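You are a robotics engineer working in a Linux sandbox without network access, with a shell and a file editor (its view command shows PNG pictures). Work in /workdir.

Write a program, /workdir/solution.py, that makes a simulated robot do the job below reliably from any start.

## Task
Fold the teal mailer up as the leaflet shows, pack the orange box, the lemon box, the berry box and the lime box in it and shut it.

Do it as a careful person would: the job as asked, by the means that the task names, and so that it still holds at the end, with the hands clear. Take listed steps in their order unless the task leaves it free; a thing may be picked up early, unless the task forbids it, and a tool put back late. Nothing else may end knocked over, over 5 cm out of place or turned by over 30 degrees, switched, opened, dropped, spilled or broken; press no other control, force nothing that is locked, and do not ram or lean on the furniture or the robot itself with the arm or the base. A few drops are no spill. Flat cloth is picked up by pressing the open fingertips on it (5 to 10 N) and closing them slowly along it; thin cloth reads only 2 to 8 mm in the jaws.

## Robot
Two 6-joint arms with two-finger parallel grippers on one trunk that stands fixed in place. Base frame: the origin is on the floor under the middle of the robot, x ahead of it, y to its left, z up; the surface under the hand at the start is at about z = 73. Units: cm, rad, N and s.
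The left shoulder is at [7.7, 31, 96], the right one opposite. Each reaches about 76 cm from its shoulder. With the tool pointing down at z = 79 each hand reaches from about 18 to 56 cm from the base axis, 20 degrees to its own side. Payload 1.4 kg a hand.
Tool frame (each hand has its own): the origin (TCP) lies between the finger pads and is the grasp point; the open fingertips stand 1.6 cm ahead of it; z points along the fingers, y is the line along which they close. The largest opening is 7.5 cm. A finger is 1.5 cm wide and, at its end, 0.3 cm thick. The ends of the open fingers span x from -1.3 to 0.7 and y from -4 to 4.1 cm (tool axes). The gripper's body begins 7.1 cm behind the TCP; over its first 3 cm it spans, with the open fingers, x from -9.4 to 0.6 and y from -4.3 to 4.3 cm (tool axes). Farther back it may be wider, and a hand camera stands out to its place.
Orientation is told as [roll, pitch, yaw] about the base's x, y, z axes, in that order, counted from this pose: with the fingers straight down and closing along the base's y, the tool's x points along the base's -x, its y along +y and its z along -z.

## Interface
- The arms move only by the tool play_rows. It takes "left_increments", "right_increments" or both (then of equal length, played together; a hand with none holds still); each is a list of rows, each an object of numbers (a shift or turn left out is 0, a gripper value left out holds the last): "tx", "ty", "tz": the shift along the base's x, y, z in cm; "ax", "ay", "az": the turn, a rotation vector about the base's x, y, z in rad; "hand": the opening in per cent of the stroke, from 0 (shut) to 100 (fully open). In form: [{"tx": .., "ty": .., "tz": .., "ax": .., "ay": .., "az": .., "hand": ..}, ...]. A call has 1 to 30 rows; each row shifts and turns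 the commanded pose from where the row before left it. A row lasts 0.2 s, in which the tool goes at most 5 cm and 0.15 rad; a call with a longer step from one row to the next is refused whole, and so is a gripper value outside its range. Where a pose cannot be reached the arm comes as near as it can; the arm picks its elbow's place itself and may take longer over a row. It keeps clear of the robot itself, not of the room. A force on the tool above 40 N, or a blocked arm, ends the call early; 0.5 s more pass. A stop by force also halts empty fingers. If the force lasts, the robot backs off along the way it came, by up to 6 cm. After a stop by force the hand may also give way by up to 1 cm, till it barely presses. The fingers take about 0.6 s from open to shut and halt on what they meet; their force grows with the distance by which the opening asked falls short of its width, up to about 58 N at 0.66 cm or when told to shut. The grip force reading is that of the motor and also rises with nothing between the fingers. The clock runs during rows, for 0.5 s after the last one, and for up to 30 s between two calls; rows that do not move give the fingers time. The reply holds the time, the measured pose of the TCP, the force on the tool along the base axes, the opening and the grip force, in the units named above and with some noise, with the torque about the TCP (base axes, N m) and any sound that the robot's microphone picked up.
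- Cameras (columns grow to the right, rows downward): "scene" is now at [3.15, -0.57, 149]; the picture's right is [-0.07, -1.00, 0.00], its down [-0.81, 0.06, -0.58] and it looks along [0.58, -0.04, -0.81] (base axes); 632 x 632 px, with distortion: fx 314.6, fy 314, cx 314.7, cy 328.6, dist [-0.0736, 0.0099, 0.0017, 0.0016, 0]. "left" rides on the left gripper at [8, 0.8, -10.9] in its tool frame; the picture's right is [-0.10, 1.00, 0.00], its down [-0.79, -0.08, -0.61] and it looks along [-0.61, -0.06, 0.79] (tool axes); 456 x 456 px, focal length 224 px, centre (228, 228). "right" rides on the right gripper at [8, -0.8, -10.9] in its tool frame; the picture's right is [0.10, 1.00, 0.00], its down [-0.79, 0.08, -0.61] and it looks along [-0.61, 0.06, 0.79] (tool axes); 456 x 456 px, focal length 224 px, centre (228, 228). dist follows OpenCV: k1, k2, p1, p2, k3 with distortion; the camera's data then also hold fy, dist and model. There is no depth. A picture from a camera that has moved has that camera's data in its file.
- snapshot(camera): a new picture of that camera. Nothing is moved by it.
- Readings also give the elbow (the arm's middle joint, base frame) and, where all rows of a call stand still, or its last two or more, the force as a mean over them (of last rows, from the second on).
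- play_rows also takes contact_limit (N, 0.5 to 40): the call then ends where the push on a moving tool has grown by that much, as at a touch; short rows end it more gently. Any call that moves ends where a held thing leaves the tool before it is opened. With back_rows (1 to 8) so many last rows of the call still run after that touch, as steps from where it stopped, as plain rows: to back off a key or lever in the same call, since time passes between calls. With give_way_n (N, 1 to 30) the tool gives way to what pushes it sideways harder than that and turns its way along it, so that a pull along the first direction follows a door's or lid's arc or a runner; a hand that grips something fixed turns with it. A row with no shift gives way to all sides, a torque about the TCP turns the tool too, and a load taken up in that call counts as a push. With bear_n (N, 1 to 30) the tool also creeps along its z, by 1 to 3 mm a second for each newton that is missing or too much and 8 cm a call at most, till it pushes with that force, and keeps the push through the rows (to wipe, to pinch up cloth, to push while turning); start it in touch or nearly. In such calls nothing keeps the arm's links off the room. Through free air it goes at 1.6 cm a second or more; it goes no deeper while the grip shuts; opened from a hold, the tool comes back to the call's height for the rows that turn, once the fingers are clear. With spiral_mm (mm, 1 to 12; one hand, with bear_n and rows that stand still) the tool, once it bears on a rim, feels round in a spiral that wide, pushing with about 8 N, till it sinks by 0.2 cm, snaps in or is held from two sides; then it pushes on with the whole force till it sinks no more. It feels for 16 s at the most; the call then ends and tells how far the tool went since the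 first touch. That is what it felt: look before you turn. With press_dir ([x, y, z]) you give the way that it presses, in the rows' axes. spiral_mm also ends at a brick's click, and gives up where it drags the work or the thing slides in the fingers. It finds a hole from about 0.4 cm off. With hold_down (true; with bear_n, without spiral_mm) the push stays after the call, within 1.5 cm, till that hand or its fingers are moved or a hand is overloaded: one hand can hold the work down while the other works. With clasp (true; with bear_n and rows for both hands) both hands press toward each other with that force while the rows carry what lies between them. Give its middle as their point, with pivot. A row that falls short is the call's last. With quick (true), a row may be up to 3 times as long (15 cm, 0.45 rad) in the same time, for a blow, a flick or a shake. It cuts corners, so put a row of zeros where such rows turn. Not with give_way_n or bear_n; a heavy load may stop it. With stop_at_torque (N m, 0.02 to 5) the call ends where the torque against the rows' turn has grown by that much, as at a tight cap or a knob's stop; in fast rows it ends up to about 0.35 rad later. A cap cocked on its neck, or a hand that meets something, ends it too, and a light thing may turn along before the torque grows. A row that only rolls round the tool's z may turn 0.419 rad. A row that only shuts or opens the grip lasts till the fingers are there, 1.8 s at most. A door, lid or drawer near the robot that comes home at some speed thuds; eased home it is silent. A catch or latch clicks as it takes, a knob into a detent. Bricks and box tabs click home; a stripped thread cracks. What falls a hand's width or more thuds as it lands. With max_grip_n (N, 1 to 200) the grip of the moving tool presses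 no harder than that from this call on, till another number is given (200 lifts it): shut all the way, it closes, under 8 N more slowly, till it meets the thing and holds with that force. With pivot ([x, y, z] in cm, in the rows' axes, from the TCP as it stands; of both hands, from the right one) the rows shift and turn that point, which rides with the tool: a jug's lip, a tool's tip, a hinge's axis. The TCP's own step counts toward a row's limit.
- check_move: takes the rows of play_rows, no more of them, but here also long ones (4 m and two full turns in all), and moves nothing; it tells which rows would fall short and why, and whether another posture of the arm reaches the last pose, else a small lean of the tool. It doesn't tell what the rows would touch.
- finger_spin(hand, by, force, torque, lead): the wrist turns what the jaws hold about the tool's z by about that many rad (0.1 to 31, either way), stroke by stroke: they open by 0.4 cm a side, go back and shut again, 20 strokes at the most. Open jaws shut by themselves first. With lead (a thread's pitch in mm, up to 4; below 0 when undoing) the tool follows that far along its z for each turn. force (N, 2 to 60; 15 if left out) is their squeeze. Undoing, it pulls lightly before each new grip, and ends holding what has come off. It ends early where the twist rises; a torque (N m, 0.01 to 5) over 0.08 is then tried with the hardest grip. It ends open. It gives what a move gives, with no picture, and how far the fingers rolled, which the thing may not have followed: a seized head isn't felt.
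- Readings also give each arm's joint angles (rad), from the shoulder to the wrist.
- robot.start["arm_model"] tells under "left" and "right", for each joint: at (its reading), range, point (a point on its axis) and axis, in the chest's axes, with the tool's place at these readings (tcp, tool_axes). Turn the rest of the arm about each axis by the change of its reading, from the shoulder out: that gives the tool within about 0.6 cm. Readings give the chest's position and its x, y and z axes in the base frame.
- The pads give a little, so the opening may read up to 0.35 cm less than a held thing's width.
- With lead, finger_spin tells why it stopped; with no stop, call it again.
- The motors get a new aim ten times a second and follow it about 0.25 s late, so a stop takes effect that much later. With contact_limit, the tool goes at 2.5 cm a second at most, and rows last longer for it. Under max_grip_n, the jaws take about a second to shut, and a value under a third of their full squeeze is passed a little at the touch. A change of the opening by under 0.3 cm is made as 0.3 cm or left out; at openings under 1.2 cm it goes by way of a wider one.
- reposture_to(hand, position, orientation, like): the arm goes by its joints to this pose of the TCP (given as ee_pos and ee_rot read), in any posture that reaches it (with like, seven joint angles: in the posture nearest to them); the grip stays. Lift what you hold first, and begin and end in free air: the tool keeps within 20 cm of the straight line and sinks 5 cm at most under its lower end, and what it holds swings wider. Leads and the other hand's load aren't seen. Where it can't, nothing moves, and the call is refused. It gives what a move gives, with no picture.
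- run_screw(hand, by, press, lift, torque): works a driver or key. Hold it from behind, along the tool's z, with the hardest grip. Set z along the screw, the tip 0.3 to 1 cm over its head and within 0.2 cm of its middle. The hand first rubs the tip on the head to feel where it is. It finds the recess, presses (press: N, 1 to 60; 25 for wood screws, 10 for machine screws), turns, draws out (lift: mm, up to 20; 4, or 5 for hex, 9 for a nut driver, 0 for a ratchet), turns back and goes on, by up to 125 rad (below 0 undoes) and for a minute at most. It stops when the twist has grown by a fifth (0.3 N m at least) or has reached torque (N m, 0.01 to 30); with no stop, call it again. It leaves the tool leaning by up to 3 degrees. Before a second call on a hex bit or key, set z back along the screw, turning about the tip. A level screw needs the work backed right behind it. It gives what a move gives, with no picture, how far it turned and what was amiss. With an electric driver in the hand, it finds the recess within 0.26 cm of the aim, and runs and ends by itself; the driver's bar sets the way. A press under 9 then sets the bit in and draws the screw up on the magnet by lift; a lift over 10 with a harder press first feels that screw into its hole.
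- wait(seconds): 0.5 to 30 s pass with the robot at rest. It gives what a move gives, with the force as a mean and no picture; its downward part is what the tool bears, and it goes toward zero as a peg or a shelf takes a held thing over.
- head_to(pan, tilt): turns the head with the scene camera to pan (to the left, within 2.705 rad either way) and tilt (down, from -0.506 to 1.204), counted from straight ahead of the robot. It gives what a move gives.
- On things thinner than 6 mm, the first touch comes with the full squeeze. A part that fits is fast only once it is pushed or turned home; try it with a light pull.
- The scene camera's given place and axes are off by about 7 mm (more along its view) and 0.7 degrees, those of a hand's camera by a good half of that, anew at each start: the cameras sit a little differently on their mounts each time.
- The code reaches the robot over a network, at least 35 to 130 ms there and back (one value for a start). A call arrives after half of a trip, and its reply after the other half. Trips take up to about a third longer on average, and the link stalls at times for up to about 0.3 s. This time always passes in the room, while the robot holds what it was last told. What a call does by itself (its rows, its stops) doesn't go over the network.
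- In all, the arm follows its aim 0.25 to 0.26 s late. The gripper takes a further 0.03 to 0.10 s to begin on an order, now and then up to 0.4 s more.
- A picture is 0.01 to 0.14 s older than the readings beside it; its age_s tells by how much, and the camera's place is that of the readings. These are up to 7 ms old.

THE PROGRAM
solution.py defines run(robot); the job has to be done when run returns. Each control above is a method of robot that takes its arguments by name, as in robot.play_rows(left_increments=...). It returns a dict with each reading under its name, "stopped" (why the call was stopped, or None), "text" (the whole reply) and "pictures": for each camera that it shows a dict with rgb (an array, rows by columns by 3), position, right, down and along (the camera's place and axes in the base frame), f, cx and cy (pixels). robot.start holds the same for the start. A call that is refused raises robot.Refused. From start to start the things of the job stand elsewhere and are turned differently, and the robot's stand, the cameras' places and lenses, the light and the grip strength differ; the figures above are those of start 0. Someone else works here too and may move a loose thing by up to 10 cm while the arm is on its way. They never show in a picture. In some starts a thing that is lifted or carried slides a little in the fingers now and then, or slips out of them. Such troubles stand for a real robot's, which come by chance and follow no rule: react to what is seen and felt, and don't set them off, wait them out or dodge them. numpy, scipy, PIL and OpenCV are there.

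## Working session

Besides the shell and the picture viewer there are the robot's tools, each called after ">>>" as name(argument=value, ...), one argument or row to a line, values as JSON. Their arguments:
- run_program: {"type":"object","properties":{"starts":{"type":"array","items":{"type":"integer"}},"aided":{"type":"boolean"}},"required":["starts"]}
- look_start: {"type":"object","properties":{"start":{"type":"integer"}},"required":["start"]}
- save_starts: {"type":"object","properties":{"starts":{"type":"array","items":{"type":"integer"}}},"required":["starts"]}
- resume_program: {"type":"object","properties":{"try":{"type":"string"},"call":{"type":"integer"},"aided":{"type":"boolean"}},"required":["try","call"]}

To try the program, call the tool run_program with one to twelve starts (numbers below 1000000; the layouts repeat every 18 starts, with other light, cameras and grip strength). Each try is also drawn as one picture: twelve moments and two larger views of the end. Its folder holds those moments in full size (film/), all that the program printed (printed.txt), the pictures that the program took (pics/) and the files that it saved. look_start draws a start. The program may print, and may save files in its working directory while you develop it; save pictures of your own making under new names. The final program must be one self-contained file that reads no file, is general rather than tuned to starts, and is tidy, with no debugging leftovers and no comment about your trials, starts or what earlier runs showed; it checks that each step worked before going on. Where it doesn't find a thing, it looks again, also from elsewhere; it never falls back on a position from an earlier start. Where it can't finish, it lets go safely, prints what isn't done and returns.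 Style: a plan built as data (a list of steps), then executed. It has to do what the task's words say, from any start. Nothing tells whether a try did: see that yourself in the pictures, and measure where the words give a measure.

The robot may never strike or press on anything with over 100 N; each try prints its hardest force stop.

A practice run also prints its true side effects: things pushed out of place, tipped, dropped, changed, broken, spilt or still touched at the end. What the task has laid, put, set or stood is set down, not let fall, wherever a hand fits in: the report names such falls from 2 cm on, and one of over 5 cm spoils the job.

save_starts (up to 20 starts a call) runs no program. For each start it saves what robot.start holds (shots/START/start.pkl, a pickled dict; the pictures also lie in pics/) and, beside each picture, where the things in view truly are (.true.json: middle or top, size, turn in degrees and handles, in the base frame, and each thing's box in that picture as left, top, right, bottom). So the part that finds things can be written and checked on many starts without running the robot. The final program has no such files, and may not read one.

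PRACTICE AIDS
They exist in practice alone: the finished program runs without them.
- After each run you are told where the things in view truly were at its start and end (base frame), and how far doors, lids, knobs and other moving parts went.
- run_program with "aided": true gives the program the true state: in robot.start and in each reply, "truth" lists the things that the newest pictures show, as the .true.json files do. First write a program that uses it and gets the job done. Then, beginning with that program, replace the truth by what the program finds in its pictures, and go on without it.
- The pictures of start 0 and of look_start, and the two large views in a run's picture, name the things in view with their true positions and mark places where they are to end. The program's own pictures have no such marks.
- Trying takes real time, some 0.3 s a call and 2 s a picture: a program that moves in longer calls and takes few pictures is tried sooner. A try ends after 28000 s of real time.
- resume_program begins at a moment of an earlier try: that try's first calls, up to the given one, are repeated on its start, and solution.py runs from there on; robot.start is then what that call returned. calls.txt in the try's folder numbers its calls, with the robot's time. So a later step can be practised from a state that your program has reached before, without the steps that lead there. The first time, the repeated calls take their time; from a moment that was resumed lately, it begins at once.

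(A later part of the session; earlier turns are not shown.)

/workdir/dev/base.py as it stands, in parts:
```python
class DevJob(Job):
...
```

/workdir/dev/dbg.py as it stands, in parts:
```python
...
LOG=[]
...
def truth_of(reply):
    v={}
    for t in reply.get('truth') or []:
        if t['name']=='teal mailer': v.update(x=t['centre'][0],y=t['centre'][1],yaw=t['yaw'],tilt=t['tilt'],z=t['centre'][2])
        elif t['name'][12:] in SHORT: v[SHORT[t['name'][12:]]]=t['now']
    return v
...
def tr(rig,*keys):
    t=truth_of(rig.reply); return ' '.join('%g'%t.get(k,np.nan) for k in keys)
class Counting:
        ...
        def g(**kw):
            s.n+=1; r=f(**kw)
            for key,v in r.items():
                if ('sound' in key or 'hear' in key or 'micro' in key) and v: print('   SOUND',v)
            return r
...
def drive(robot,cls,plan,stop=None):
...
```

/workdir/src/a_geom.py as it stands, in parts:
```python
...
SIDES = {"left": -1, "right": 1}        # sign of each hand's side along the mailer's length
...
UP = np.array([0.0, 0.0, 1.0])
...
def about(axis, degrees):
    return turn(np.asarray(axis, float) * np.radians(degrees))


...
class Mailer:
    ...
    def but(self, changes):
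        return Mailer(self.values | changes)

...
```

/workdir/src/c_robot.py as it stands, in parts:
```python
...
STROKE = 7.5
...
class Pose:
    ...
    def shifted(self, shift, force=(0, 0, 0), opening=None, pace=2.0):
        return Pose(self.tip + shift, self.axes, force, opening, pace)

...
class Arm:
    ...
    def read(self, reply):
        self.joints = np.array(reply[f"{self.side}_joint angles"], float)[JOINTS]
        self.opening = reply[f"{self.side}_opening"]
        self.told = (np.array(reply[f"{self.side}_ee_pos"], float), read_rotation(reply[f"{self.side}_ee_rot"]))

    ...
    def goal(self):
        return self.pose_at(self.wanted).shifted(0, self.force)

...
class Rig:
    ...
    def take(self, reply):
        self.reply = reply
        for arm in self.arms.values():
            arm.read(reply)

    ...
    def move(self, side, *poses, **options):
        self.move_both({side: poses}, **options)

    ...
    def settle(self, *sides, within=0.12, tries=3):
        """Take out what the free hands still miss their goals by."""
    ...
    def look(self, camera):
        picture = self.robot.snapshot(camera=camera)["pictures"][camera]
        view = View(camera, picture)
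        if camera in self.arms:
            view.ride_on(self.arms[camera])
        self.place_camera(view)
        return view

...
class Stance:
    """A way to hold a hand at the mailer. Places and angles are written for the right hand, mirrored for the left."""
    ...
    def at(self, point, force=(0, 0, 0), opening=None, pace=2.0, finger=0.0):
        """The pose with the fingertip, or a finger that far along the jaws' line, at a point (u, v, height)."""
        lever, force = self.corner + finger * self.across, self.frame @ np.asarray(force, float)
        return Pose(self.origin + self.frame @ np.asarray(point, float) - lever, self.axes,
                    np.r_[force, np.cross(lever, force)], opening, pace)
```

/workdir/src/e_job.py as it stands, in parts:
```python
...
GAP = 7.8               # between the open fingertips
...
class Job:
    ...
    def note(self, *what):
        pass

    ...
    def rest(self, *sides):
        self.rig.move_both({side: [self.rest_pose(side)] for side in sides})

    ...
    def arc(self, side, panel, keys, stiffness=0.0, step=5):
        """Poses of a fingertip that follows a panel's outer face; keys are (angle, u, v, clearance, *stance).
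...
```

```bash
cd /workdir; cat dev/dbg.py dev/base.py dev/x1.py dev/mk.sh dev/off.py dev/crop.py
```

```text
import pickle, time
LOG=[]
SHORT={'front wall':'front','back wall':'back','lid':'lid','tuck flap':'tuck'}
for _s in SIDES:
    SHORT.update({f'{_s} front ear':f'{_s} front ear',f'{_s} back ear':f'{_s} back ear',f'{_s} outer wall':f'{_s} outer',f'{_s} wall top':f'{_s} rim',f'{_s} inner wall':f'{_s} inner',f'{_s} lid wing':f'{_s} wing'})
def truth_of(reply):
    v={}
    for t in reply.get('truth') or []:
        if t['name']=='teal mailer': v.update(x=t['centre'][0],y=t['centre'][1],yaw=t['yaw'],tilt=t['tilt'],z=t['centre'][2])
        elif t['name'][12:] in SHORT: v[SHORT[t['name'][12:]]]=t['now']
    return v
def brief(v):
    ab=lambda k:''.join(w[0] for w in k.split()) if ' ' in k else k
    return ' '.join(f'{ab(k)}={x:g}' for k,x in v.items() if abs(x)>=2 and k!='z' or k=='y')
def show(rig,m,tag,sides=('left','right')):
    s=f"{tag} t{rig.reply['time_s']:.0f}"
    for h in sides:
        a=rig.arms[h]
        s+=f" {h[0].upper()}{np.round(m.local(a.pose.tip),2)} e{np.round((a.pose.tip-a.goal.tip)@m.axes,1)} F{np.round(np.array(rig.reply[h+'_contact_force'])@m.axes).astype(int)}"
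    snd=[str(v) for k,v in rig.reply.items() if 'sound' in k or 'hear' in k]
    print(s,'|',brief(truth_of(rig.reply)),*snd)
def why(rig):
    t=rig.reply['text']; i=t.find('out of reach'); return t[i:i+160].split('\n')[0] if i>=0 else str(rig.reply['stopped'])
def tr(rig,*keys):
    t=truth_of(rig.reply); return ' '.join('%g'%t.get(k,np.nan) for k in keys)
class Counting:
    def __init__(s,robot,n): s.robot,s.n,s.start,s.Refused=robot,n,robot.start,robot.Refused
    def __getattr__(s,k):
        f=getattr(s.robot,k)
        def g(**kw):
            s.n+=1; r=f(**kw)
            for key,v in r.items():
                if ('sound' in key or 'hear' in key or 'micro' in key) and v: print('   SOUND',v)
            return r
        return g
import io,base64
import sys
def flat(o):
    if type(o).__name__ in('Job','DevJob','Rig','Arm','Chain','Mailer','Pose','Stance','Box','Table'): return ('@',type(o).__name__,{k:flat(v) for k,v in o.__dict__.items() if k not in('robot','reply','views')})
    if isinstance(o,dict): return {k:flat(v) for k,v in o.items()}
    if isinstance(o,list): return [flat(v) for v in o]
    return o
def unflat(o):
    if isinstance(o,tuple) and len(o)==3 and isinstance(o[0],str) and o[0]=='@':
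        x=object.__new__(globals()[o[1]]); x.__dict__.update({k:unflat(v) for k,v in o[2].items()}); return x
    if isinstance(o,dict): return {k:unflat(v) for k,v in o.items()}
    if isinstance(o,list): return [unflat(v) for v in o]
    return o
def drive(robot,cls,plan,stop=None):
    ck=pickle.loads(base64.b64decode(CK)) if CK else None
    robot=Counting(robot,ck['n'] if ck else 0)
    if ck: job=unflat(ck['job']); job.rig.robot=robot; job.rig.reply=robot.start; first=ck['k']
    else: job=cls(robot); first=0
    for k,step in list(enumerate(plan))[first:stop]:
        pickle.dump(dict(n=robot.n,k=k,job=flat(job)),open(f'ck{k}.pkl','wb'))
        print(f"[{k} c{robot.n}]",*step[:3])
        try: getattr(job,step[0])(*step[1:])
        except Trouble as e:
            print('TROUBLE',e,why(job.rig)); break
    else:
        k=len(plan[:stop]); pickle.dump(dict(n=robot.n,k=k,job=flat(job)),open(f'ck{k}.pkl','wb')); print(f'[{k} call {robot.n}] end')
    return job
class DevJob(Job):
    def note(self,tag,*keys):
        s=''
        for h,a in self.rig.arms.items():
            p=self.mailer.local(a.pose.tip)
            if abs(p[0])<22 and p[1]>-13 and (h!=getattr(self,'holder',0)): s+=' %s(%.1f %.1f %.1f|%.1f %.1f %.1f o%.1f g%.0f F%.0f %.0f %.0f)'%(h[0].upper(),*p,*((a.pose.tip-a.goal.tip)@self.mailer.axes),a.opening,self.rig.reply[h+'_gripper_force'],*(np.array(self.rig.reply[h+'_contact_force'])@self.mailer.axes))
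        t=truth_of(self.rig.reply)
        print('  ',tag,s,tr(self.rig,*keys) if keys else brief(t))
    def survey(self):
        rig=self.rig; self.rest(*SIDES)
        sv=rig.look('scene'); m,sc=find_blank(sv); views=[sv]
        for h in SIDES:
            for u,v,z,*st in ((0,0,17,-90,0,0,0),(5,12,12,-90,0,10,0),(3,2,10,0,0,0,0),(10,0,12,30,20,0,0),(6,-3,11,-120,0,25,180)):
                p=Stance(m,h,*st).at([u,v,z],opening=STROKE,pace=None)
                if rig.arms[h].solve(p) is None: print('skip',h,u,v); continue
                rig.move(h,p); views.append(rig.look(h))
            self.rest(h)
        m,mi=calibrate(rig,views,m); self.mailer=m; rig.look('scene'); t=truth_of(rig.reply)
        print('cal',[(len(k),round(float(np.median(abs(k))),2)) for k in mi],brief(m.values)[:60],'truth',brief(t))
        self.gauge=(m['yaw']-t['yaw'],np.array([t['x'],t['y'],0]),np.array([m['x'],m['y'],0]))
    def see(self,snap=True):
        if snap: self.rig.look('scene')
        t=truth_of(self.rig.reply); g=self.gauge
        if 'x' in t:
            p=about(UP,g[0])@(np.array([t['x'],t['y'],0])-g[1])+g[2]; t.update(x=p[0],y=p[1],yaw=t['yaw']+g[0])
        self.mailer=self.mailer.but({k:v for k,v in t.items() if k not in('z','tilt')}); print('   see',brief(truth_of(self.rig.reply)))
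    def box(self,name):
        self.rig.look('scene'); g=self.gauge
        t=[t for t in self.rig.reply['truth'] if t['name']==name+' box'][0]
        p=about(UP,g[0])@(np.array([*t['centre'][:2],0])-g[1])+g[2]; return (p[0],p[1],t['yaw']+g[0])
    def park(self,name,goal):
        b=self.box(name); side='left' if b[1]>0 else 'right'
        self.carry(side,*self.grips(side,b,goal)[0]); self.rest(side); print('  ',np.round(self.box(name),1))
    def hold(self,side,*a,**k):
        self.holder=side; Job.hold(self,side,*a,**k)
    def withdraw(self,side):
        self.holder=0; Job.withdraw(self,side)
def go(self,side,panel,keys,note=True,k=0.0):
    for a,b in zip(keys,keys[1:]):
        self.rig.move(side,*self.arc(side,panel,[a,b],k)); self.note('%d'%b[0]) if note else 0
def wedge(self):
    rig,m=self.rig,self.mailer
    st=Stance(m,'right',-90,0,55,180)
    rig.move('right',st.at([14.5,14.5,6],opening=0,pace=None),st.at([13.5,14.5,1.0]))
    rig.settle('right')
    rig.move('right',st.at([13.5,14.5,0.25],-1*UP,pace=.4),st.at([11,14.5,0.25],-1*UP,pace=.6),st.at([8.6,14.5,0.4],pace=.6)); self.note('in')
    go(self,'right','back',[(0,8.6,14.5,0,-90,0,55,180),(15,8.3,14.5,0,-90,0,58,180),(50,8.3,14,0,-90,0,60,180),(80,8.3,13.5,.1,-90,-5,55,180),(100,8.3,13,.1,-90,-5,50,180),(125,8.3,13,0,-90,0,45,180)],1,.15)
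    go(self,'right','back',[(125,8.3,13,0,-90,0,45,180),(90,8.3,13,.2,-90,-5,50,180),(50,8.3,13,.5,-90,-10,58,180)],0); self.note('back')
def stage2(self):
    K=[(48,8.3,13,.8,-90,-10,58,180),(50,5,12,1.2,-90,-10,60,180),(90,5,12,.4,-90,-5,55,180),(125,5,12,.2,-90,0,45,180),(160,5,12,-.2,-90,10,35,180)]
    go(self,'right','back',K[:3],0,.15); go(self,'right','back',K[2:],1,.15); self.rig.settle('right',tries=2); self.note('top')
    go(self,'right','back',K[:1:-1]+[(75,5,12,.6,-90,-5,50,180)],0)
    g=self.rig.arms['right'].goal
    self.rig.move('right',g.shifted(self.mailer.axes@[10,0,3]),g.shifted(self.mailer.axes@[13,0,8])); self.note('out')
def front(self):
    rig,m=self.rig,self.mailer
    st=Stance(m,'right',0,35,25,90)
    rig.move('right',st.at([5.5,-11.5,6],opening=0,pace=None),st.at([5.5,-11,.55])); rig.settle('right')
    rig.move('right',st.at([5.5,-9.3,.55],pace=.5),st.at([5.5,-7.8,.8],[0,1,0.3],pace=.5)); self.note('in')
    K=[(25,5.5,-7.9,.4,0,35,25,90),(60,5.5,-8.1,.35,0,35,25,90),(90,5.5,-8.4,.35,0,35,20,90),(130,5.5,-8.7,.3,0,35,15,90),(160,5.5,-8.8,.2,0,35,15,90)]
    go(self,'right','front',K,1,.15); self.rig.settle('right',tries=2); self.note('top'); go(self,'right','front',K[:1:-1]+[(70,5.5,-8.4,.35,0,35,20,90)],0)
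    self.rig.move('right',self.rig.arms['right'].goal.shifted(7*UP)); self.note('out')
DevJob.wedge=wedge; DevJob.stage2=stage2; DevJob.front=front
PLAN=[()]*5+[('hold','left',(6,-3),(0,38,33,90),0,15),('wedge',),('withdraw','left'),('see',),('hold','left',(17.3,0),(0,38,0,90),STROKE,22),('stage2',),('withdraw','left'),('rest','right'),('see',),
 ('pinch','right','front',(3,-4.89),-90,5.0,36),('rest','right'),('see',),('hold','left',(6,1.5),(0,35,12,90),0,15),('front',),('withdraw','left'),('rest','right'),('see',)]
def run(robot): drive(robot,DevJob,PLAN)
#!/bin/sh
# mk.sh experiment [run step]
cd /workdir
cat src/[a-y]_*.py dev/dbg.py > solution.py
python - "$2" "$3" >> solution.py <<'P'
import sys,base64,glob,pickle
if sys.argv[1]:
    f=glob.glob(f'runs/{int(sys.argv[1]):03d}_*/ck{sys.argv[2]}.pkl')[0]; b=open(f,'rb').read()
    print('CK=',repr(base64.b64encode(b).decode())); print(f,'call',pickle.loads(b)['n'],file=sys.stderr)
else: print('CK=None')
P
cat dev/base.py "$1" >> solution.py
python -m py_compile solution.py
import pickle,sys
exec(''.join(open(f'/workdir/{f}').read() for f in ('src/a_geom.py','src/b_vision.py','src/c_robot.py','src/d_cal.py','src/e_job.py','dev/dbg.py')))
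START=pickle.load(open('/workdir/shots/0/start.pkl','rb'))
ARMS={h:Arm(START,h) for h in SIDES}
from scipy.spatial import cKDTree
def _box(x0,x1,y0,y1,s0,s1,h=0.6):
    g=lambda a,b:np.linspace(a,b,max(2,int((b-a)/h)+1))
    P=np.stack(np.meshgrid(g(x0,x1),g(y0,y1),g(s0,s1),indexing='ij'),-1)
    k=np.zeros(P.shape[:3],bool); k[[0,-1]]=k[:,[0,-1]]=k[:,:,[0,-1]]=True
    return P[k]
def _finger():
    P=[]
    for s in np.arange(0,8.71,0.3):
        w=np.interp(s,[0,5.1,6.2,6.9],[1.1,4.6,6.6,9.9]); t=np.interp(s,[0,2,3.5,5,7,8.7],[.25,.55,1.0,1.7,2.7,2.9])
        for x in np.linspace(0.55-w,0.55,int(w/.35)+2): P+=[(x,0,s),(x,t,s)]
        for y in np.arange(.3,t,.35): P+=[(.55,y,s),(.55-w,y,s)]
    return np.array(P)
FING=_finger()
_a=np.linspace(0,2*np.pi,20,endpoint=False)
PARTS={'body':_box(-9.4,.6,-4.5,4.5,8.7,11.5),'motor':np.array([(-4.4+3*np.cos(a),3*np.sin(a),s) for a in _a for s in np.arange(11.5,19,1)]),
 'cam':np.vstack([_box(6.5,9.8,-2,2,11,14.2),_box(-1,7,-.4,.4,12.3,13)])}
_sph=unit(np.random.default_rng(0).normal(size=(80,3)))
def cloud(h,pose,op,near=None):
    f=lambda P:pose.tip+(P*[1,1,-1])@pose.axes.T
    C={k:f(v) for k,v in PARTS.items()}
    F=np.vstack([FING+[0,op/2,0],FING*[1,-1,1]-[0,op/2,0]])
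    C['tip']=f(F[F[:,2]<1.6]); C['fing']=f(F[F[:,2]>=1.6])
    q=ARMS[h].solve(pose,near,margin=0.0)
    if q is not None:
        p=ARMS[h].chain.links(q)[2]
        C['wrist']=np.vstack([c+3.8*_sph for c in (p[3],p[4],p[5],(p[3]+p[4])/2,(p[4]+p[5])/2)])
        C['arm']=np.vstack([p[k]+t*(p[k+1]-p[k])+3.5*_sph[:40] for k in (1,2) for t in np.linspace(0,1,8)])
    return C,q
def pdist(P,name,fr):
    rot,sh=fr[name]; L=(P-sh)@rot; O=PANELS[name][3][:,:2]; A,B=O,np.roll(O,-1,0); d=B-A
    t=np.clip(((L[:,None,:2]-A)*d).sum(-1)/(d*d).sum(-1),0,1); e=np.linalg.norm(L[:,None,:2]-A-t[...,None]*d,axis=-1).min(1)
    c=((A[:,1]>L[:,1:2])!=(B[:,1]>L[:,1:2]))&(L[:,:1]<A[:,0]+(L[:,1:2]-A[:,1])*d[:,0]/(d[:,1]+1e-12))
    return np.hypot(np.where(c.sum(1)%2==1,0,e),L[:,2])
def check(m,hands,tag='',lim=0.6,quiet=False):
    "hands: side -> (pose, opening)"
    fr=m.frames(); out=[]; Cs={}
    for h,(pose,op) in hands.items():
        C,q=cloud(h,pose,op); Cs[h]=C
        if q is None: out.append(f'{h[0]}:UNREACH')
        else:
            lo,hi=ARMS[h].chain.limits.T; lo=lo.copy(); lo[2]=.35; mg=np.degrees(np.minimum(q-lo,hi-q))
            if mg.min()<8: out.append(f'{h[0]}:j{mg.argmin()}={mg.min():.0f}')
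        for k,P in C.items():
            z=P[:,2].min()-TABLE_Z
            if k not in('tip','fing') and z<2 or k=='fing' and z<0.3: out.append(f'{h[0]}.{k}-table {z:.1f}')
            if k in('wrist','motor','body','cam'):
                d=np.hypot(np.maximum(P[:,0]-16,0),np.maximum(np.abs(P[:,2]-89)-1.5,0)).min()
                if d<3: out.append(f'{h[0]}.{k}-plate {d:.1f}')
            if k=='tip': continue
            for n in PANELS:
                d=pdist(P,n,fr).min()
                if d<lim: out.append(f"{h[0]}.{k}-{''.join(w[0] for w in n.split()) if ' ' in n else n} {d:.1f}")
    if len(Cs)==2:
        d=cKDTree(np.vstack(list(Cs['left'].values()))).query(np.vstack(list(Cs['right'].values())))[0].min()
        if d<4: out.append(f'HANDS {d:.1f}')
    if not quiet: print(tag,'; '.join(out) or 'ok')
    return Cs,out
def draw(scenes,path='/tmp/g.png',sc=7):
    rows=[]
    for m,hands in scenes:
        Cs,_=check(m,hands,quiet=True); row=[]
        for ia,ib,ca,cb in((0,2,0,12),(1,2,0,12),(0,1,0,0)):
            im=np.full((46*sc if 0 else 40*sc,56*sc,3),255,np.uint8)
            px=lambda P:np.round(np.c_[(m.local(P)[:,ia]-ca+28)*sc,(20-m.local(P)[:,ib]+cb)*sc]).astype(np.int32)
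            for h,C in Cs.items():
                for k,P in C.items():
                    if k!='arm':
                        for p in px(P): cv2.circle(im,tuple(map(int,p)),0,(200,0,0) if h=='left' else (0,0,200),-1)
            for O in m.outlines().values(): cv2.polylines(im,[px(O)],True,(0,130,0),1)
            row.append(im)
        rows.append(np.hstack(row))
    cv2.imwrite(path,np.vstack(rows)[...,::-1])
def hp(m,h,p,yaw=0,pitch=0,lean=0,toward=90,op=0,finger=0):
    return Stance(m,h,yaw,pitch,lean,toward).at(p,finger=finger),op
import json,glob
from PIL import Image
def loadpic(path):
    d=json.load(open(path[:-4]+'.json')); d['rgb']=np.array(Image.open(path).convert('RGB')); return d
def loadview(path,start,arms,near=None):
    cam=path[:-4].split('_')[-1]; pic=loadpic(path); v=View(cam,pic)
    if cam!='scene':
        p0=start['pictures'][cam]; v0=View(cam,p0); a=arms[cam]
        t,R=a.chain.pose(np.array(start[f'{cam}_joint angles'])[JOINTS])
        Rm=R.T@v0.axes; pm=R.T@(v0.position-t)
        Rt=v.axes@Rm.T; a.joints,miss=a.chain.solve(v.position-Rt@pm,Rt,MIDDLE); a.lead=np.zeros(6); v.ride_on(a)
    return v
def overlay(v,m,sc=1):
    im=cv2.resize(v.rgb,None,fx=sc,fy=sc,interpolation=cv2.INTER_CUBIC)
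    for O in m.outlines().values():
        D=np.vstack([np.linspace(a,b,8) for a,b in zip(O,np.roll(O,-1,0))])
        if ((D-v.position)@v.axes[:,2]).min()>1: cv2.polylines(im,[np.round(((v.project(D)+.5)*sc-.5)*16).astype(np.int32)],True,(255,0,0),1,cv2.LINE_AA,4)
    return im
class Fake:
    def __init__(s,start): s.start=start
import sys
from PIL import Image
# crop.py x0 y0 x1 y1 scale cols files...
x0,y0,x1,y1=map(int,sys.argv[1:5]); sc=float(sys.argv[5]); cols=int(sys.argv[6]); fs=sys.argv[7:]
w,h=int((x1-x0)*sc),int((y1-y0)*sc)
out=Image.new('RGB',(w*cols,h*((len(fs)+cols-1)//cols)))
for i,f in enumerate(fs): out.paste(Image.open(f).convert('RGB').crop((x0,y0,x1,y1)).resize((w,h),Image.BICUBIC),(i%cols*w,i//cols*h))
out.save('/tmp/g.png')
```

View /workdir/start0/pics/000_scene.png

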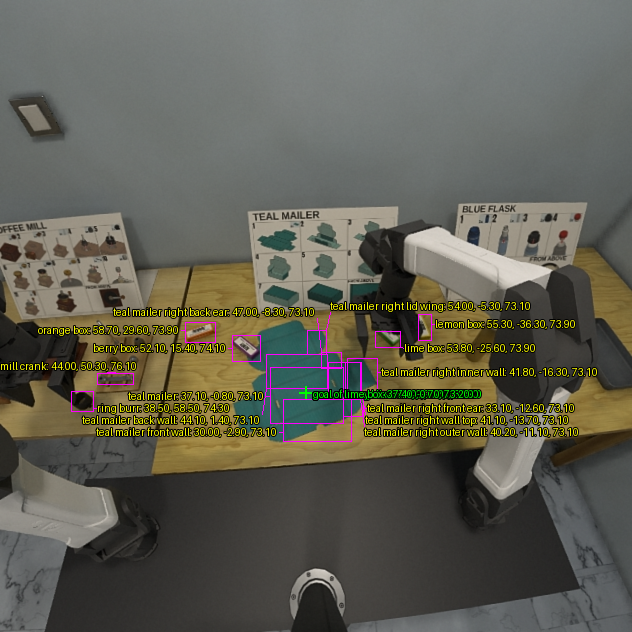

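```bash
cd /workdir; ls runs; ls runs/033*; cat runs/033*/printed.txt | cut -c1-220 | head -80; ls pics | head; cat dev/x2.py
```

```text
002_start0
003_start9
004_start0
005_start0
006_start0
007_start0
008_start0
009_start0
010_start0
011_start0
012_start0
013_start5
014_start21
014_start5
015_start5
016_start5
017_start5
018_start5
019_start5
020_start5
021_start5
022_start5
023_start5
024_start5
025_start5
026_start5
027_start5
028_start5
029_start5
030_start5
031_start5
032_start5
033_start5
034_start5
035_start5
036_start5
calls.txt
ck10.pkl
ck11.pkl
ck12.pkl
ck13.pkl
ck14.pkl
ck15.pkl
ck16.pkl
ck17.pkl
ck18.pkl
ck19.pkl
ck20.pkl
ck21.pkl
ck22.pkl
ck5.pkl
ck6.pkl
ck7.pkl
ck8.pkl
ck9.pkl
film
film.png
pics
printed.txt
solution.py
[5 c55] hold left (6, -3)
[6 c56] wedge
   in  R(8.8 14.6 0.2|0.2 0.1 -0.2 o0.0 g38 F2 5 -2) x=37.6 y=0.9 yaw=-86 rw=32.9
   15  R(8.6 14.2 2.0|0.3 0.1 -0.6 o0.0 g39 F0 5 -3) x=37.6 y=0.9 yaw=-85 rw=40.5 lid=2.6 back=6.1
   50  R(8.7 11.3 6.5|0.4 0.5 -0.6 o0.0 g39 F1 7 -2) x=37.6 y=0.9 yaw=-85 rw=38.7 lid=6.5 back=39.9
   80  R(8.7 6.6 8.3|0.4 0.4 -0.2 o0.0 g39 F1 5 -0) x=37.6 y=0.9 yaw=-85 rw=38 lid=6.5
   100  R(8.4 3.5 8.0|0.0 0.1 -0.1 o0.0 g39 F-0 5 -1) x=37.6 y=0.9 yaw=-85 rw=29 lid=6.5
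   125  R(8.4 0.3 6.5|0.1 0.1 -0.2 o0.0 g39 F0 4 -0) x=37.6 y=0.9 yaw=-85 rw=28.4
   back  R(8.4 10.0 6.1|0.0 0.1 0.1 o0.0 g38 F-1 -6 1) x=37.7 y=0.9 yaw=-85 rw=19.6 back=57.3
[7 c68] withdraw left
[8 c70] see
   see x=37.7 y=0.9 yaw=-85 rw=19.6 back=57.3
[9 c71] hold left (17.3, 0)
[10 c72] stage2
   125  R(4.9 0.9 5.9|-0.1 -0.1 -0.1 o0.0 g38 F0 3 -1) x=37.6 y=0.9 yaw=-86 rw=19.5 lid=2.3 back=128.4
   160  R(4.5 -0.1 3.6|-0.6 1.2 1.2 o0.0 g38 F-0 3 2) x=37.6 y=0.9 yaw=-86 rw=19.5 lid=11.3 rbe=-7 back=145.5 lbe=-7
   top  R(4.6 -0.7 2.9|-0.5 0.6 0.5 o0.0 g39 F-1 2 7) x=37.6 y=0.9 yaw=-86 rw=19.5 lid=16.9 rbe=-16.9 back=149.6 lbe=-16.9
   out  R(18.0 5.7 13.9|-0.0 -1.4 -0.9 o0.0 g38 F-1 -1 -1) x=37.6 y=0.9 yaw=-86 lbe=-6.1 rw=19.5 rbe=-6.1
[11 c82] withdraw left
[12 c84] rest right
[13 c85] see
   see x=37.6 y=0.9 yaw=-86 rw=19.4
[14 c86] pinch right front
   o6.5 rolled 32 gap 6.56  R(3.1 -5.5 1.3|0.5 0.1 -0.8 o4.6 g0 F1 -2 20) 1.7
[15 c94] rest right
[16 c95] see
   see x=37.5 y=0.9 yaw=-86 lbe=-6.1 rw=19.4
[17 c96] hold left (6, 1.5)
[18 c97] front
   in  R(4.8 -7.4 1.2|-0.3 0.5 0.1 o0.0 g39 F1 -1 -0) x=37.5 y=0.8 yaw=-86 lbe=-6.1 back=60.4
   60  R(4.4 -5.7 3.9|-0.6 1.2 0.9 o0.0 g38 F0 -1 -2) x=37.5 y=0.8 yaw=-86 lbe=-6.1 back=60.4
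   90  R(4.6 -3.9 4.9|-0.5 1.5 1.0 o0.0 g38 F1 -3 1) x=37.5 y=0.8 yaw=-86 lbe=-6.1 back=60.4
   130  R(5.2 -2.0 3.4|0.2 0.7 -0.1 o0.0 g37 F1 -2 2) x=37.5 y=0.8 yaw=-86 lbe=-6.1 back=60.4 rbe=-6.1
   160  R(5.6 -1.5 1.1|0.6 -0.1 -0.8 o0.0 g38 F-1 -1 1) x=37.5 y=0.8 yaw=-86 lbe=-6.1 back=60.4 rbe=-6.1
   top  R(5.1 -1.7 1.8|0.1 -0.3 -0.1 o0.0 g38 F-1 2 -2) x=37.5 y=0.8 yaw=-86 lbe=-6.1 back=60.4 rbe=-6.1
   out  R(4.7 -6.6 11.4|-0.4 -0.0 0.8 o0.0 g38 F-0 -1 -1) x=37.5 y=0.8 yaw=-86 lbe=-6.1 back=60.4
[19 c111] withdraw left
[20 c113] rest right
[21 c114] see
   see x=37.6 y=0.7 yaw=-86 lbe=-6.1 rw=19.4
[22 call 115] end
a.png
all0.png
all1.png
def grid(self):
    self.note=lambda tag,panel: setattr(self,'res',tag[:4]+' '+tr(self.rig,panel))
    for side in ('right','left'):
      for pitch in (36,20):
        for sh,press in ((.3,14),(.5,14),(.7,14)):
            out=''
            for k in range(2):
                self.pinch(side,'front',(3,-4.89),-90,5.0,pitch,13,press,12,sh); out+=' | %s dz%.2f'%(self.res,self.tilt)
                t=truth_of(self.rig.reply); g=self.gauge
                if 'x' in t: p=about(UP,g[0])@(np.array([t['x'],t['y'],0])-g[1])+g[2]; self.mailer=self.mailer.but(dict(x=p[0],y=p[1],yaw=t['yaw']+g[0]))
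            print(side,pitch,sh,press,out)
      self.rest(side)
    del self.note
DevJob.grid=grid
PLAN=[()]*3+[('grid',)]
def run(robot): drive(robot,DevJob,PLAN)
```

```bash
cd /workdir; cat > dev/x3.py <<'E'
def go(self,side,panel,keys,note=True,k=0.0):
    for a,b in zip(keys,keys[1:]):
        self.rig.move(side,*self.arc(side,panel,[a,b],k)); self.note('%d'%b[0]) if note else 0
def pause(self,s):
    t=time.time()
    while s>0: self.rig.take(self.rig.robot.wait(seconds=min(s,30))); s-=30
    return time.time()-t
def wedge(self):
    rig,m=self.rig,self.mailer
    st=Stance(m,'right',-90,0,55,180)
    rig.move('right',st.at([14.5,14.5,6],opening=0,pace=None),st.at([13.5,14.5,1.0]))
    rig.settle('right')
    rig.move('right',st.at([13.5,14.5,0.25],-1*UP,pace=.4),st.at([11,14.5,0.25],-1*UP,pace=.6),st.at([8.6,14.5,0.4],pace=.6))
    K=[(0,8.6,14.5,0,-90,0,55,180),(15,8.3,14.5,0,-90,0,58,180),(50,8.3,14,0,-90,0,60,180),(80,8.3,13.5,.1,-90,-5,55,180),(100,8.3,13,.1,-90,-5,50,180),(125,8.3,13,0,-90,0,45,180)]
    go(self,'right','back',K,0,.15)
    for s in (0,10,20,30,60,120):
        rig.look('left'); a=tr(rig,'back','lid','right wing'); rig.look('scene'); a+=' / '+tr(rig,'back','lid','right wing')
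        w=pause(self,s)
        go(self,'right','back',[K[-1],(90,8.3,13,.2,-90,-5,50,180),(50,8.3,13,.5,-90,-10,58,180)],0)
        b=tr(rig,'back','lid','right wing'); rig.look('scene'); print('hold',s,'wall %.0f'%w,a,'->',b,'/',tr(rig,'back','lid','right wing'),'t',rig.reply['time_s'])
        go(self,'right','back',[(50,8.3,13,.5,-90,-10,58,180),(90,8.3,13,.2,-90,-5,50,180),K[-1]],0,.15)
DevJob.wedge=wedge
PLAN=[()]*5+[('hold','left',(6,-3),(0,38,33,90),0,15),('wedge',)]
def run(robot): drive(robot,DevJob,PLAN)
E
sh dev/mk.sh dev/x3.py 31 5
```

```text
runs/031_start5/ck5.pkl call 55
```

>>> resume_program(
  try="031_start5",
  call=55,
  aided=true,
)

```text
start 5: the program ran to its end; ended at 431 s after 62 calls; force stops 0; side effects: sampler is still touched; sampler right dust is still touched; picture: runs/037_start5/film.png
truly, at the start (base frame, cm): teal mailer middle [37.2, 0.6, 73.1], turned -57.0 degrees; orange box middle [46.4, 32.7, 73.9], turned 145.0 degrees; teal mailer inside top [37.6, 0.8, 73.2], turned -57.0 degrees; lemon box middle [54.5, -17.8, 73.9], turned -93.0 degrees; berry box middle [61.9, 18.7, 73.9], turned -51.0 degrees; lime box middle [52.3, -29.8, 73.9], turned 125.0 degrees; teal mailer left outer wall middle [31.4, 9.7, 73.1], turned to -0.0 degrees (shut 90.0, open 0.0); teal mailer left wall top middle [29.9, 12.0, 73.1], turned to -0.0 degrees (shut 90.0, open 0.0); teal mailer left inner wall middle [28.5, 14.3, 73.1], turned to -0.0 degrees (shut 90.0, open 0.0); teal mailer left back ear middle [37.9, 13.1, 73.1], turned to 0.0 degrees (shut 90.0, open 0.0); teal mailer left front ear middle [25.7, 5.3, 73.1], turned to -0.0 degrees (shut 90.0, open 0.0); teal mailer back wall middle [43.5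, 4.6, 73.1], turned to -0.0 degrees (shut 90.0, open 0.0); teal mailer front wall middle [31.0, -3.3, 73.1], turned to 0.0 degrees (shut 90.0, open 0.0); teal mailer left lid wing middle [44.7, 16.4, 73.1], turned to 0.0 degrees (shut 90.0, open 0.0); flask cup middle [47.5, -60.0, 89.6], turned -90.0 degrees; teal mailer lid middle [49.6, 8.5, 73.1], turned to -0.0 degrees (shut 90.0, open 0.0)
truly, at the end (base frame, cm): teal mailer middle [37.8, 0.6, 73.1], turned -87.0 degrees; orange box middle [46.4, 32.7, 73.9], turned 145.0 degrees; teal mailer inside top [38.2, 0.6, 73.2], turned -87.0 degrees; lemon box middle [41.5, -29.3, 73.9], turned -180.0 degrees; berry box middle [61.9, 18.7, 73.9], turned -51.0 degrees; lime box middle [52.3, -29.8, 73.9], turned 125.0 degrees; teal mailer right lid wing middle [36.5, -8.7, 80.5], turned to 19.8 degrees (shut 90.0, open 0.0); teal mailer left front ear middle [30.0, 10.3, 73.1], turned to 0.1 degrees (shut 90.0, open 0.0); teal mailer left outer wall middle [37.2, 11.4, 73.1], turned to 0.0 degrees (shut 90.0, open 0.0); teal mailer right back ear middle [41.8, -9.3, 74.9], turned to 0.3 degrees (shut 90.0, open 0.0); teal mailer left lid wing middle [36.0, 9.8, 80.9], turned to 0.1 degrees (shut 90.0, open 0.0); teal mailer front wall middle [30.4, 0.2, 73.1], turned to 0.3 degrees (shut 90.0, open 0.0); teal mailer right outer wall middle [38.4, -10.2, 73.1], turned to -0.0 degrees (shut 90.0, open 0.0); teal mailer left back ear middle [40.7, 10.9, 74.9], turned to 0.0 degrees (shut 90.0, open 0.0); teal mailer left wall top middle [37.1, 14.1, 73.1], turned to 0.2 degrees (shut 90.0, open 0.0); teal mailer right wall top middle [38.5, -12.9, 73.1], turned to 0.4 degrees (shut 90.0, open 0.0)
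truly, parts that move: teal mailer left outer wall turns from 90 (shut) to 0 (open) degrees: -0 at the start, -0 to 0.1 on the way, 0 at the end; teal mailer left wall top turns from 90 (shut) to 0 (open) degrees: -0 at the start, -0 to 0.3 on the way, 0.2 at the end; teal mailer left inner wall turns from 90 (shut) to 0 (open) degrees: -0 at the start, -0 to -0 on the way, -0 at the end; teal mailer left back ear turns from 90 (shut) to 0 (open) degrees: 0 at the start, 0 to 0 on the way, 0 at the end; teal mailer left front ear turns from 90 (shut) to 0 (open) degrees: -0 at the start, -0 to 0.1 on the way, 0.1 at the end; teal mailer back wall turns from 90 (shut) to 0 (open) degrees: -0 at the start, -0.1 to 94.6 on the way, 94.6 at the end; teal mailer front wall turns from 90 (shut) to 0 (open) degrees: 0 at the start, 0 to 0.4 on the way, 0.3 at the end; teal mailer left lid wing turns from 90 (shut) to 0 (open) degrees: 0 at the start, 0 to 0.2 on the way, 0.1 at the end
[5 c55] hold left (6, -3)
[6 c56] wedge
hold 0 wall 0 nan nan 28.4 / nan nan 28.4 -> 57.2 1.1 19.8 / 57.2 1.1 19.8 t 134.4
hold 10 wall 5 nan 3.2 22.6 / nan 3.2 22.6 -> 71.8 1.3 19.8 / 71.8 1.3 19.8 t 154.5
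hold 20 wall 10 nan 2.5 20.6 / nan 2.5 20.6 -> 72.7 1.3 19.8 / 72.7 1.3 19.8 t 184.6
hold 30 wall 16 nan 2.5 20.8 / nan 2.5 20.8 -> 72.9 1.3 19.8 / 72.9 1.3 19.8 t 224.5
hold 60 wall 32 nan 2.6 20.6 / nan 2.6 20.6 -> 73.2 1.3 19.8 / 73.2 1.3 19.8 t 295.0
hold 120 wall 58 nan 2.5 20.3 / nan 2.5 20.3 -> 73.3 1.3 19.8 / 73.3 1.3 19.8 t 426.7
[7 call 117] end
```

```bash
cd /workdir; for r in 029 030 034 036; do echo == $r; cut -c1-200 runs/${r}_start5/printed.txt | head -40; done
```

```text
== 029
[3 call 46 t92] hold left (2, 3) (0, 38, 0, 90) 0 18
[4 call 47 t96] lift right front 3 -9.9 -90 35 4 -2
   pushed  R(1.7 -7.0 1.3|-0.9 3.1 1.0 o0.0 g39 F0 -2 1) x=37.7 yaw=-87 z=73.1
   14  R(2.2 -7.3 2.4|-0.3 2.7 0.9 o0.0 g39 F-1 2 -1) x=37.7 yaw=-87 z=73.1
[5 call 55 t107] lift right front 3 -9.9 -90 35 2.5 -2
   pushed  R(2.0 -8.2 1.0|-0.6 1.9 0.7 o0.0 g39 F1 -1 0) x=37.7 yaw=-87 z=73.1
   14  R(2.4 -8.4 2.2|-0.2 1.7 0.7 o0.0 g39 F-1 1 -1) x=37.7 yaw=-87 z=73.1
[6 call 63 t117] lift right front 3 -9.9 -90 35 6 -2
   pushed  R(1.7 -5.4 1.7|-0.9 4.7 1.4 o0.0 g39 F-0 1 -0) x=37.7 yaw=-87 z=73.1
   14  R(2.2 -6.0 3.1|-0.3 4.0 1.5 o0.0 g39 F-0 2 -2) x=37.7 yaw=-87 z=73.1
[7 call 70 t126] lift right front 3 -9.9 -90 35 4 4
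   pushed  R(1.9 -7.0 1.5|-0.7 3.1 1.2 o0.0 g38 F1 -2 1) x=37.7 yaw=-87 z=73.1
   14  R(2.4 -7.6 2.6|-0.1 2.5 1.1 o0.0 g39 F0 2 -1) x=37.7 yaw=-87 z=73.1
[8 call 78 t135] lift right front 3 -9.9 -90 35 4 -8
   pushed  R(2.8 -9.7 0.3|0.3 0.5 -0.1 o0.0 g39 F-0 -5 -1) x=37.8 yaw=-87 z=73.1
   14  R(2.3 -7.0 2.3|-0.3 3.0 0.8 o0.0 g39 F-1 1 -1) x=37.9 yaw=-87 z=73.1
[9 call 84 t144] lift right front 3 -9.9 -90 20 4 -2
   pushed  R(2.8 -9.7 0.2|0.3 0.4 -0.0 o0.0 g38 F1 -5 -1) x=37.9 yaw=-87 z=73.1
   14  R(1.9 -7.5 2.3|-0.6 2.5 0.9 o0.0 g39 F-1 1 -1) x=37.9 yaw=-87 z=73.1
[10 call 92 t154] withdraw left
[11 call 94 t158] rest right
[12 call 95 t160] see
   see x=37.9 yaw=-87 z=73.1
[13 call 96] end
== 030
[3 c46] pinch right right wing
   o6.6 rolled 26 gap 6.48  R(8.2 15.5 1.1|0.8 -0.7 -0.7 o5.4 g7 F2 -1 24) 43.7
[4 c53] pinch right right back ear
   o6.2 rolled 29 gap 6.51  R(8.8 6.9 1.2|0.5 -0.4 -0.5 o5.1 g6 F2 -2 22) 39.5
[5 c60] pinch right right front ear
   o6.6 rolled 29 gap 6.50  R(8.3 -6.6 1.1|-0.1 0.2 -0.5 o4.9 g0 F1 0 21) 14.1
[6 c67] pinch right right inner
   o6.7 rolled 33 gap 6.58  R(14.9 -0.1 1.5|0.6 -0.7 -0.4 o5.4 g5 F1 1 18) 35.5
[7 c76] rest right
[8 c77] see
   see x=37.5 y=1.2 yaw=-86 z=73.1 ri=13.3 rfe=14.1 rbe=16.7
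[9 c78] pinch left left wing
   o6.7 rolled 26 gap 6.48  L(-8.0 15.4 1.4|-0.6 -0.9 -0.4 o5.8 g7 F-1 -3 24) 45
[10 c87] pinch left left back ear
   o6.0 rolled 29 gap 6.51  L(-9.0 6.4 1.2|-0.7 -0.9 -0.6 o4.9 g6 F-2 -2 23) 38
[11 c96] pinch left left front ear
   o6.7 rolled 29 gap 6.51  L(-8.3 -6.8 0.9|0.1 -0.0 -0.7 o4.7 g0 F-2 -1 21) 13.5
[12 c105] pinch left left inner
   o6.8 rolled 33 gap 6.58  L(-14.8 0.0 1.4|-0.5 -0.5 -0.5 o5.7 g5 F-2 -1 21) 34.3
[13 c114] rest left
[14 c115] see
   see x=37.5 yaw=-87 z=73.1 li=12 ri=13.3 rfe=14.1 lfe=13.5 lbe=15.9 rbe=16.6
[15 c116] pinch right front
   o6.9 rolled 32 gap 6.56  R(2.7 -6.0 1.3|0.2 -0.3 -0.6 o5.2 g0 F1 -1 22) 16.8
[16 c124] rest right
[17 c125] see
   see x=37.5 yaw=-87 z=73.1 li=12 rfe=14.1 ri=13.3 lfe=13.5 lbe=15.9 rbe=16.6
[18 call 126] end
== 034
[10 c72] stage2
top t152 x=37.6 y=0.9 yaw=-86 rw=19.5 lid=10.7 rbe=-7.5 back=145.8 lbe=-7.4
125 t155 x=37.6 y=0.9 yaw=-86 rw=19.5 lid=3.3 back=123.2
105 t156 x=37.6 y=0.9 yaw=-86 rw=19.5 lid=2.6 back=105.4
90 t158 x=37.6 y=0.9 yaw=-86 rw=19.5 lid=2 back=92.6
75 t159 x=37.6 y=0.9 yaw=-86 rw=19.5 back=78.2
60 t161 x=37.6 y=0.9 yaw=-86 rw=19.5 back=76.5
waited t167 x=37.6 y=0.9 yaw=-86 rw=19.5 back=76.5
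TROUBLE the right hand cannot reach [ 48.3 -16.8  87. ] None
== 036
[3 c46] grid
right 36 0.3 14  | o6.4 11.7 dz-0.01 | o6.4 0.2 dz0.05
TROUBLE a move was cut short: stopped in row 3 (right hand): the force on the tool passed its limit at 40 N (the readings are from after the stop); the commanded pose is now the measured one stopped i
```

```bash
cd /workdir; cat > dev/x2.py <<'E'
def trial(self,side,panel,crease,way,length,pitch,press,grip,share0,fresh,target=13):
    rig=self.rig; out,yaw=about(UP,way)[:,0],0 if way else -90
    gap=GAP-0.8; behind=gap-length; anchor=np.r_[crease,0.1]-behind*out
    def pose(roll,gap,force,share=0.0,opening=None,lift=0.0,pace=2.0):
        along=np.cos(np.radians(roll-1.2))*out+np.sin(np.radians(roll-1.2))*UP
        return Stance(self.mailer,side,yaw,pitch,roll-1.2,way).at(anchor+lift*UP+share*gap*along,-force*UP,opening,pace,out.sum()*gap*(share-0.5))
    if fresh: rig.move(side,pose(0,GAP,0,opening=STROKE,lift=4,pace=None),pose(0,GAP,0,lift=0.7)); rig.settle(side)
    rig.move(side,pose(0,GAP,2,0.5,pace=0.3),pose(0,GAP,press/2,share0),pose(0,GAP,press,share0))
    try:
        rig.move(side,*[pose(0,gap,press,share0,gap-1.8)]*7,max_grip_n=grip)
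        o=rig.arms[side].opening; path,rate=[],length/(length+behind)
        for angle in np.arange(3,target+1,3.0):
            roll=rate*angle; g=behind*np.cos(np.radians(roll))+length*np.cos(np.radians(angle-roll))
            path.append(pose(roll,g,min(press+roll,21),0,g-1.8))
        rig.move(side,*path); a=truth_of(rig.reply).get(panel,np.nan)
        res='%.1f:%s'%(o,'%.0f'%a)
    except Trouble: res='STOP'
    rig.move(side,pose(0,gap,6),pose(0,GAP,3,0,STROKE),pose(0,GAP,0,lift=.7),pose(0,GAP,0,lift=.7),max_grip_n=200)
    t=truth_of(rig.reply); g=self.gauge
    if 'x' in t: p=about(UP,g[0])@(np.array([t['x'],t['y'],0])-g[1])+g[2]; self.mailer=self.mailer.but(dict(x=p[0],y=p[1],yaw=t['yaw']+g[0]))
    return res
def grid(self):
    for side in ('right','left'):
      for pitch in (36,20,5):
        for press,sh,grip in ((12,.2,6),(12,.2,9),(12,.2,13),(14,.3,9)):
            print(side,pitch,press,sh,grip,*[trial(self,side,'front',(3,-4.89),-90,5.0,pitch,press,grip,sh,k==0) for k in range(3)])
      self.rig.move(side,self.rig.arms[side].goal.shifted(6*UP)); self.rest(side)
DevJob.grid=grid
PLAN=[()]*3+[('grid',)]
def run(robot): drive(robot,DevJob,PLAN)
E
sh dev/mk.sh dev/x2.py 28 3
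```

```text
runs/028_start5/ck3.pkl call 46
```

>>> resume_program(
  try="028_start5",
  call=46,
  aided=true,
)

```text
start 5: the program ran to its end; ended at 132 s after 25 calls; force stops 1, the hardest at 40 N; side effects: sampler is still touched; picture: runs/038_start5/film.png
truly, at the start (base frame, cm): teal mailer middle [37.2, 0.6, 73.1], turned -57.0 degrees; orange box middle [46.4, 32.7, 73.9], turned 145.0 degrees; teal mailer inside top [37.6, 0.8, 73.2], turned -57.0 degrees; lemon box middle [54.5, -17.8, 73.9], turned -93.0 degrees; berry box middle [61.9, 18.7, 73.9], turned -51.0 degrees; lime box middle [52.3, -29.8, 73.9], turned 125.0 degrees; teal mailer left outer wall middle [31.4, 9.7, 73.1], turned to -0.0 degrees (shut 90.0, open 0.0); teal mailer left wall top middle [29.9, 12.0, 73.1], turned to -0.0 degrees (shut 90.0, open 0.0); teal mailer left inner wall middle [28.5, 14.3, 73.1], turned to -0.0 degrees (shut 90.0, open 0.0); teal mailer left back ear middle [37.9, 13.1, 73.1], turned to 0.0 degrees (shut 90.0, open 0.0); teal mailer left front ear middle [25.7, 5.3, 73.1], turned to -0.0 degrees (shut 90.0, open 0.0); teal mailer back wall middle [43.5, 4.6, 73.1], turned to -0.0 degrees (shut 90.0, open 0.0); teal mailer front wall middle [31.0, -3.3, 73.1], turned to 0.0 degrees (shut 90.0, open 0.0); teal mailer left lid wing middle [44.7, 16.4, 73.1], turned to 0.0 degrees (shut 90.0, open 0.0); flask cup middle [47.5, -60.0, 89.6], turned -90.0 degrees; teal mailer lid middle [49.6, 8.5, 73.1], turned to -0.0 degrees (shut 90.0, open 0.0)
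truly, at the end (base frame, cm): teal mailer middle [38.7, 0.8, 73.1], turned -86.0 degrees; orange box middle [46.4, 32.7, 73.9], turned 145.0 degrees; teal mailer inside top [39.1, 0.9, 73.2], turned -86.0 degrees; lemon box middle [41.5, -29.3, 73.9], turned -180.0 degrees; berry box middle [61.9, 18.7, 73.9], turned -51.0 degrees; teal mailer front wall middle [31.4, 0.3, 73.1], turned to 0.1 degrees (shut 90.0, open 0.0); teal mailer right front ear middle [32.2, -9.8, 73.1], turned to 0.6 degrees (shut 90.0, open 0.0); teal mailer right outer wall middle [39.4, -9.9, 73.1], turned to 0.5 degrees (shut 90.0, open 0.0); teal mailer right wall top middle [39.6, -12.7, 73.2], turned to 0.4 degrees (shut 90.0, open 0.0); teal mailer right inner wall middle [39.8, -15.3, 73.2], turned to -0.0 degrees (shut 90.0, open 0.0); teal mailer left front ear middle [30.8, 10.5, 73.1], turned to 0.5 degrees (shut 90.0, open 0.0); teal mailer back wall middle [46.1, 1.3, 73.1], turned to -0.0 degrees (shut 90.0, open 0.0); teal mailer right back ear middle [46.6, -8.8, 73.1], turned to 0.4 degrees (shut 90.0, open 0.0); teal mailer left outer wall middle [38.0, 11.6, 73.1], turned to 0.2 degrees (shut 90.0, open 0.0); teal mailer left wall top middle [37.8, 14.3, 73.1], turned to 0.2 degrees (shut 90.0, open 0.0); teal mailer left back ear middle [45.2, 11.4, 73.1], turned to 0.3 degrees (shut 90.0, open 0.0)
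truly, parts that move: teal mailer left outer wall turns from 90 (shut) to 0 (open) degrees: -0 at the start, -0 to 0.2 on the way, 0.2 at the end; teal mailer left wall top turns from 90 (shut) to 0 (open) degrees: -0 at the start, -0 to 0.3 on the way, 0.2 at the end; teal mailer left inner wall turns from 90 (shut) to 0 (open) degrees: -0 at the start, -0 to -0 on the way, -0 at the end; teal mailer left back ear turns from 90 (shut) to 0 (open) degrees: 0 at the start, 0 to 0.3 on the way, 0.3 at the end; teal mailer left front ear turns from 90 (shut) to 0 (open) degrees: -0 at the start, -0 to 0.5 on the way, 0.5 at the end; teal mailer back wall turns from 90 (shut) to 0 (open) degrees: -0 at the start, -0 to 0.1 on the way, -0 at the end; teal mailer front wall turns from 90 (shut) to 0 (open) degrees: 0 at the start, 0 to 12.3 on the way, 0.1 at the end; teal mailer left lid wing turns from 90 (shut) to 0 (open) degrees: 0 at the start, 0 to 0 on the way, 0 at the end
[3 c46] grid
right 36 12 0.2 6 6.7:12 6.2:0 6.6:0
TROUBLE a move was cut short: stopped in row 2 (right hand): the force on the tool passed its limit at 40 N (the readings are from after the stop); the commanded pose is now the measured one stopped in row 2 (right hand): the force on the tool passed its limit at 40 N (the readings are from after the stop); the commanded pose is now the measured one
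```

```bash
cd /workdir; tail -8 runs/038_start5/calls.txt | cut -c1-420; tail -3 runs/036_start5/calls.txt | cut -c1-400; ls runs/038_start5/pics | tail -3
```

```text
64 121.1 s play_rows
65 123.0 s play_rows
66 124.5 s play_rows
67 126.5 s play_rows
68 128.1 s play_rows
69 130.0 s play_rows
70 131.4 s play_rows
71 132.3 s play_rows
65 119.1 s play_rows
66 120.6 s play_rows
67 121.7 s play_rows
064_scene.json
064_scene.png
```

```bash
cd /workdir; python - <<'E'
s=open('dev/dbg.py').read()
s=s.replace("""            s.n+=1; r=f(**kw)
""","""            s.n+=1; r=f(**kw)
            if k=='play_rows':
                LOG.append((s.n,kw,r)); del LOG[:-3]
                if r['stopped']:
                    for n,a,b in LOG:
                        for h in SIDES:
                            if h+'_increments' in a:
                                R=a[h+'_increments']; print('   dbg',n,h,len(R),[[round(x[c],1) for c in('tx','ty','tz')] for x in R[:4]],b[h+'_ee_pos'],b[h+'_contact_force'],b[h+'_opening'],b[h+'_gripper_force'])
""")
open('dev/dbg.py','w').write(s)
E
sh dev/mk.sh dev/x2.py 28 3
```

```text
runs/028_start5/ck3.pkl call 46
```

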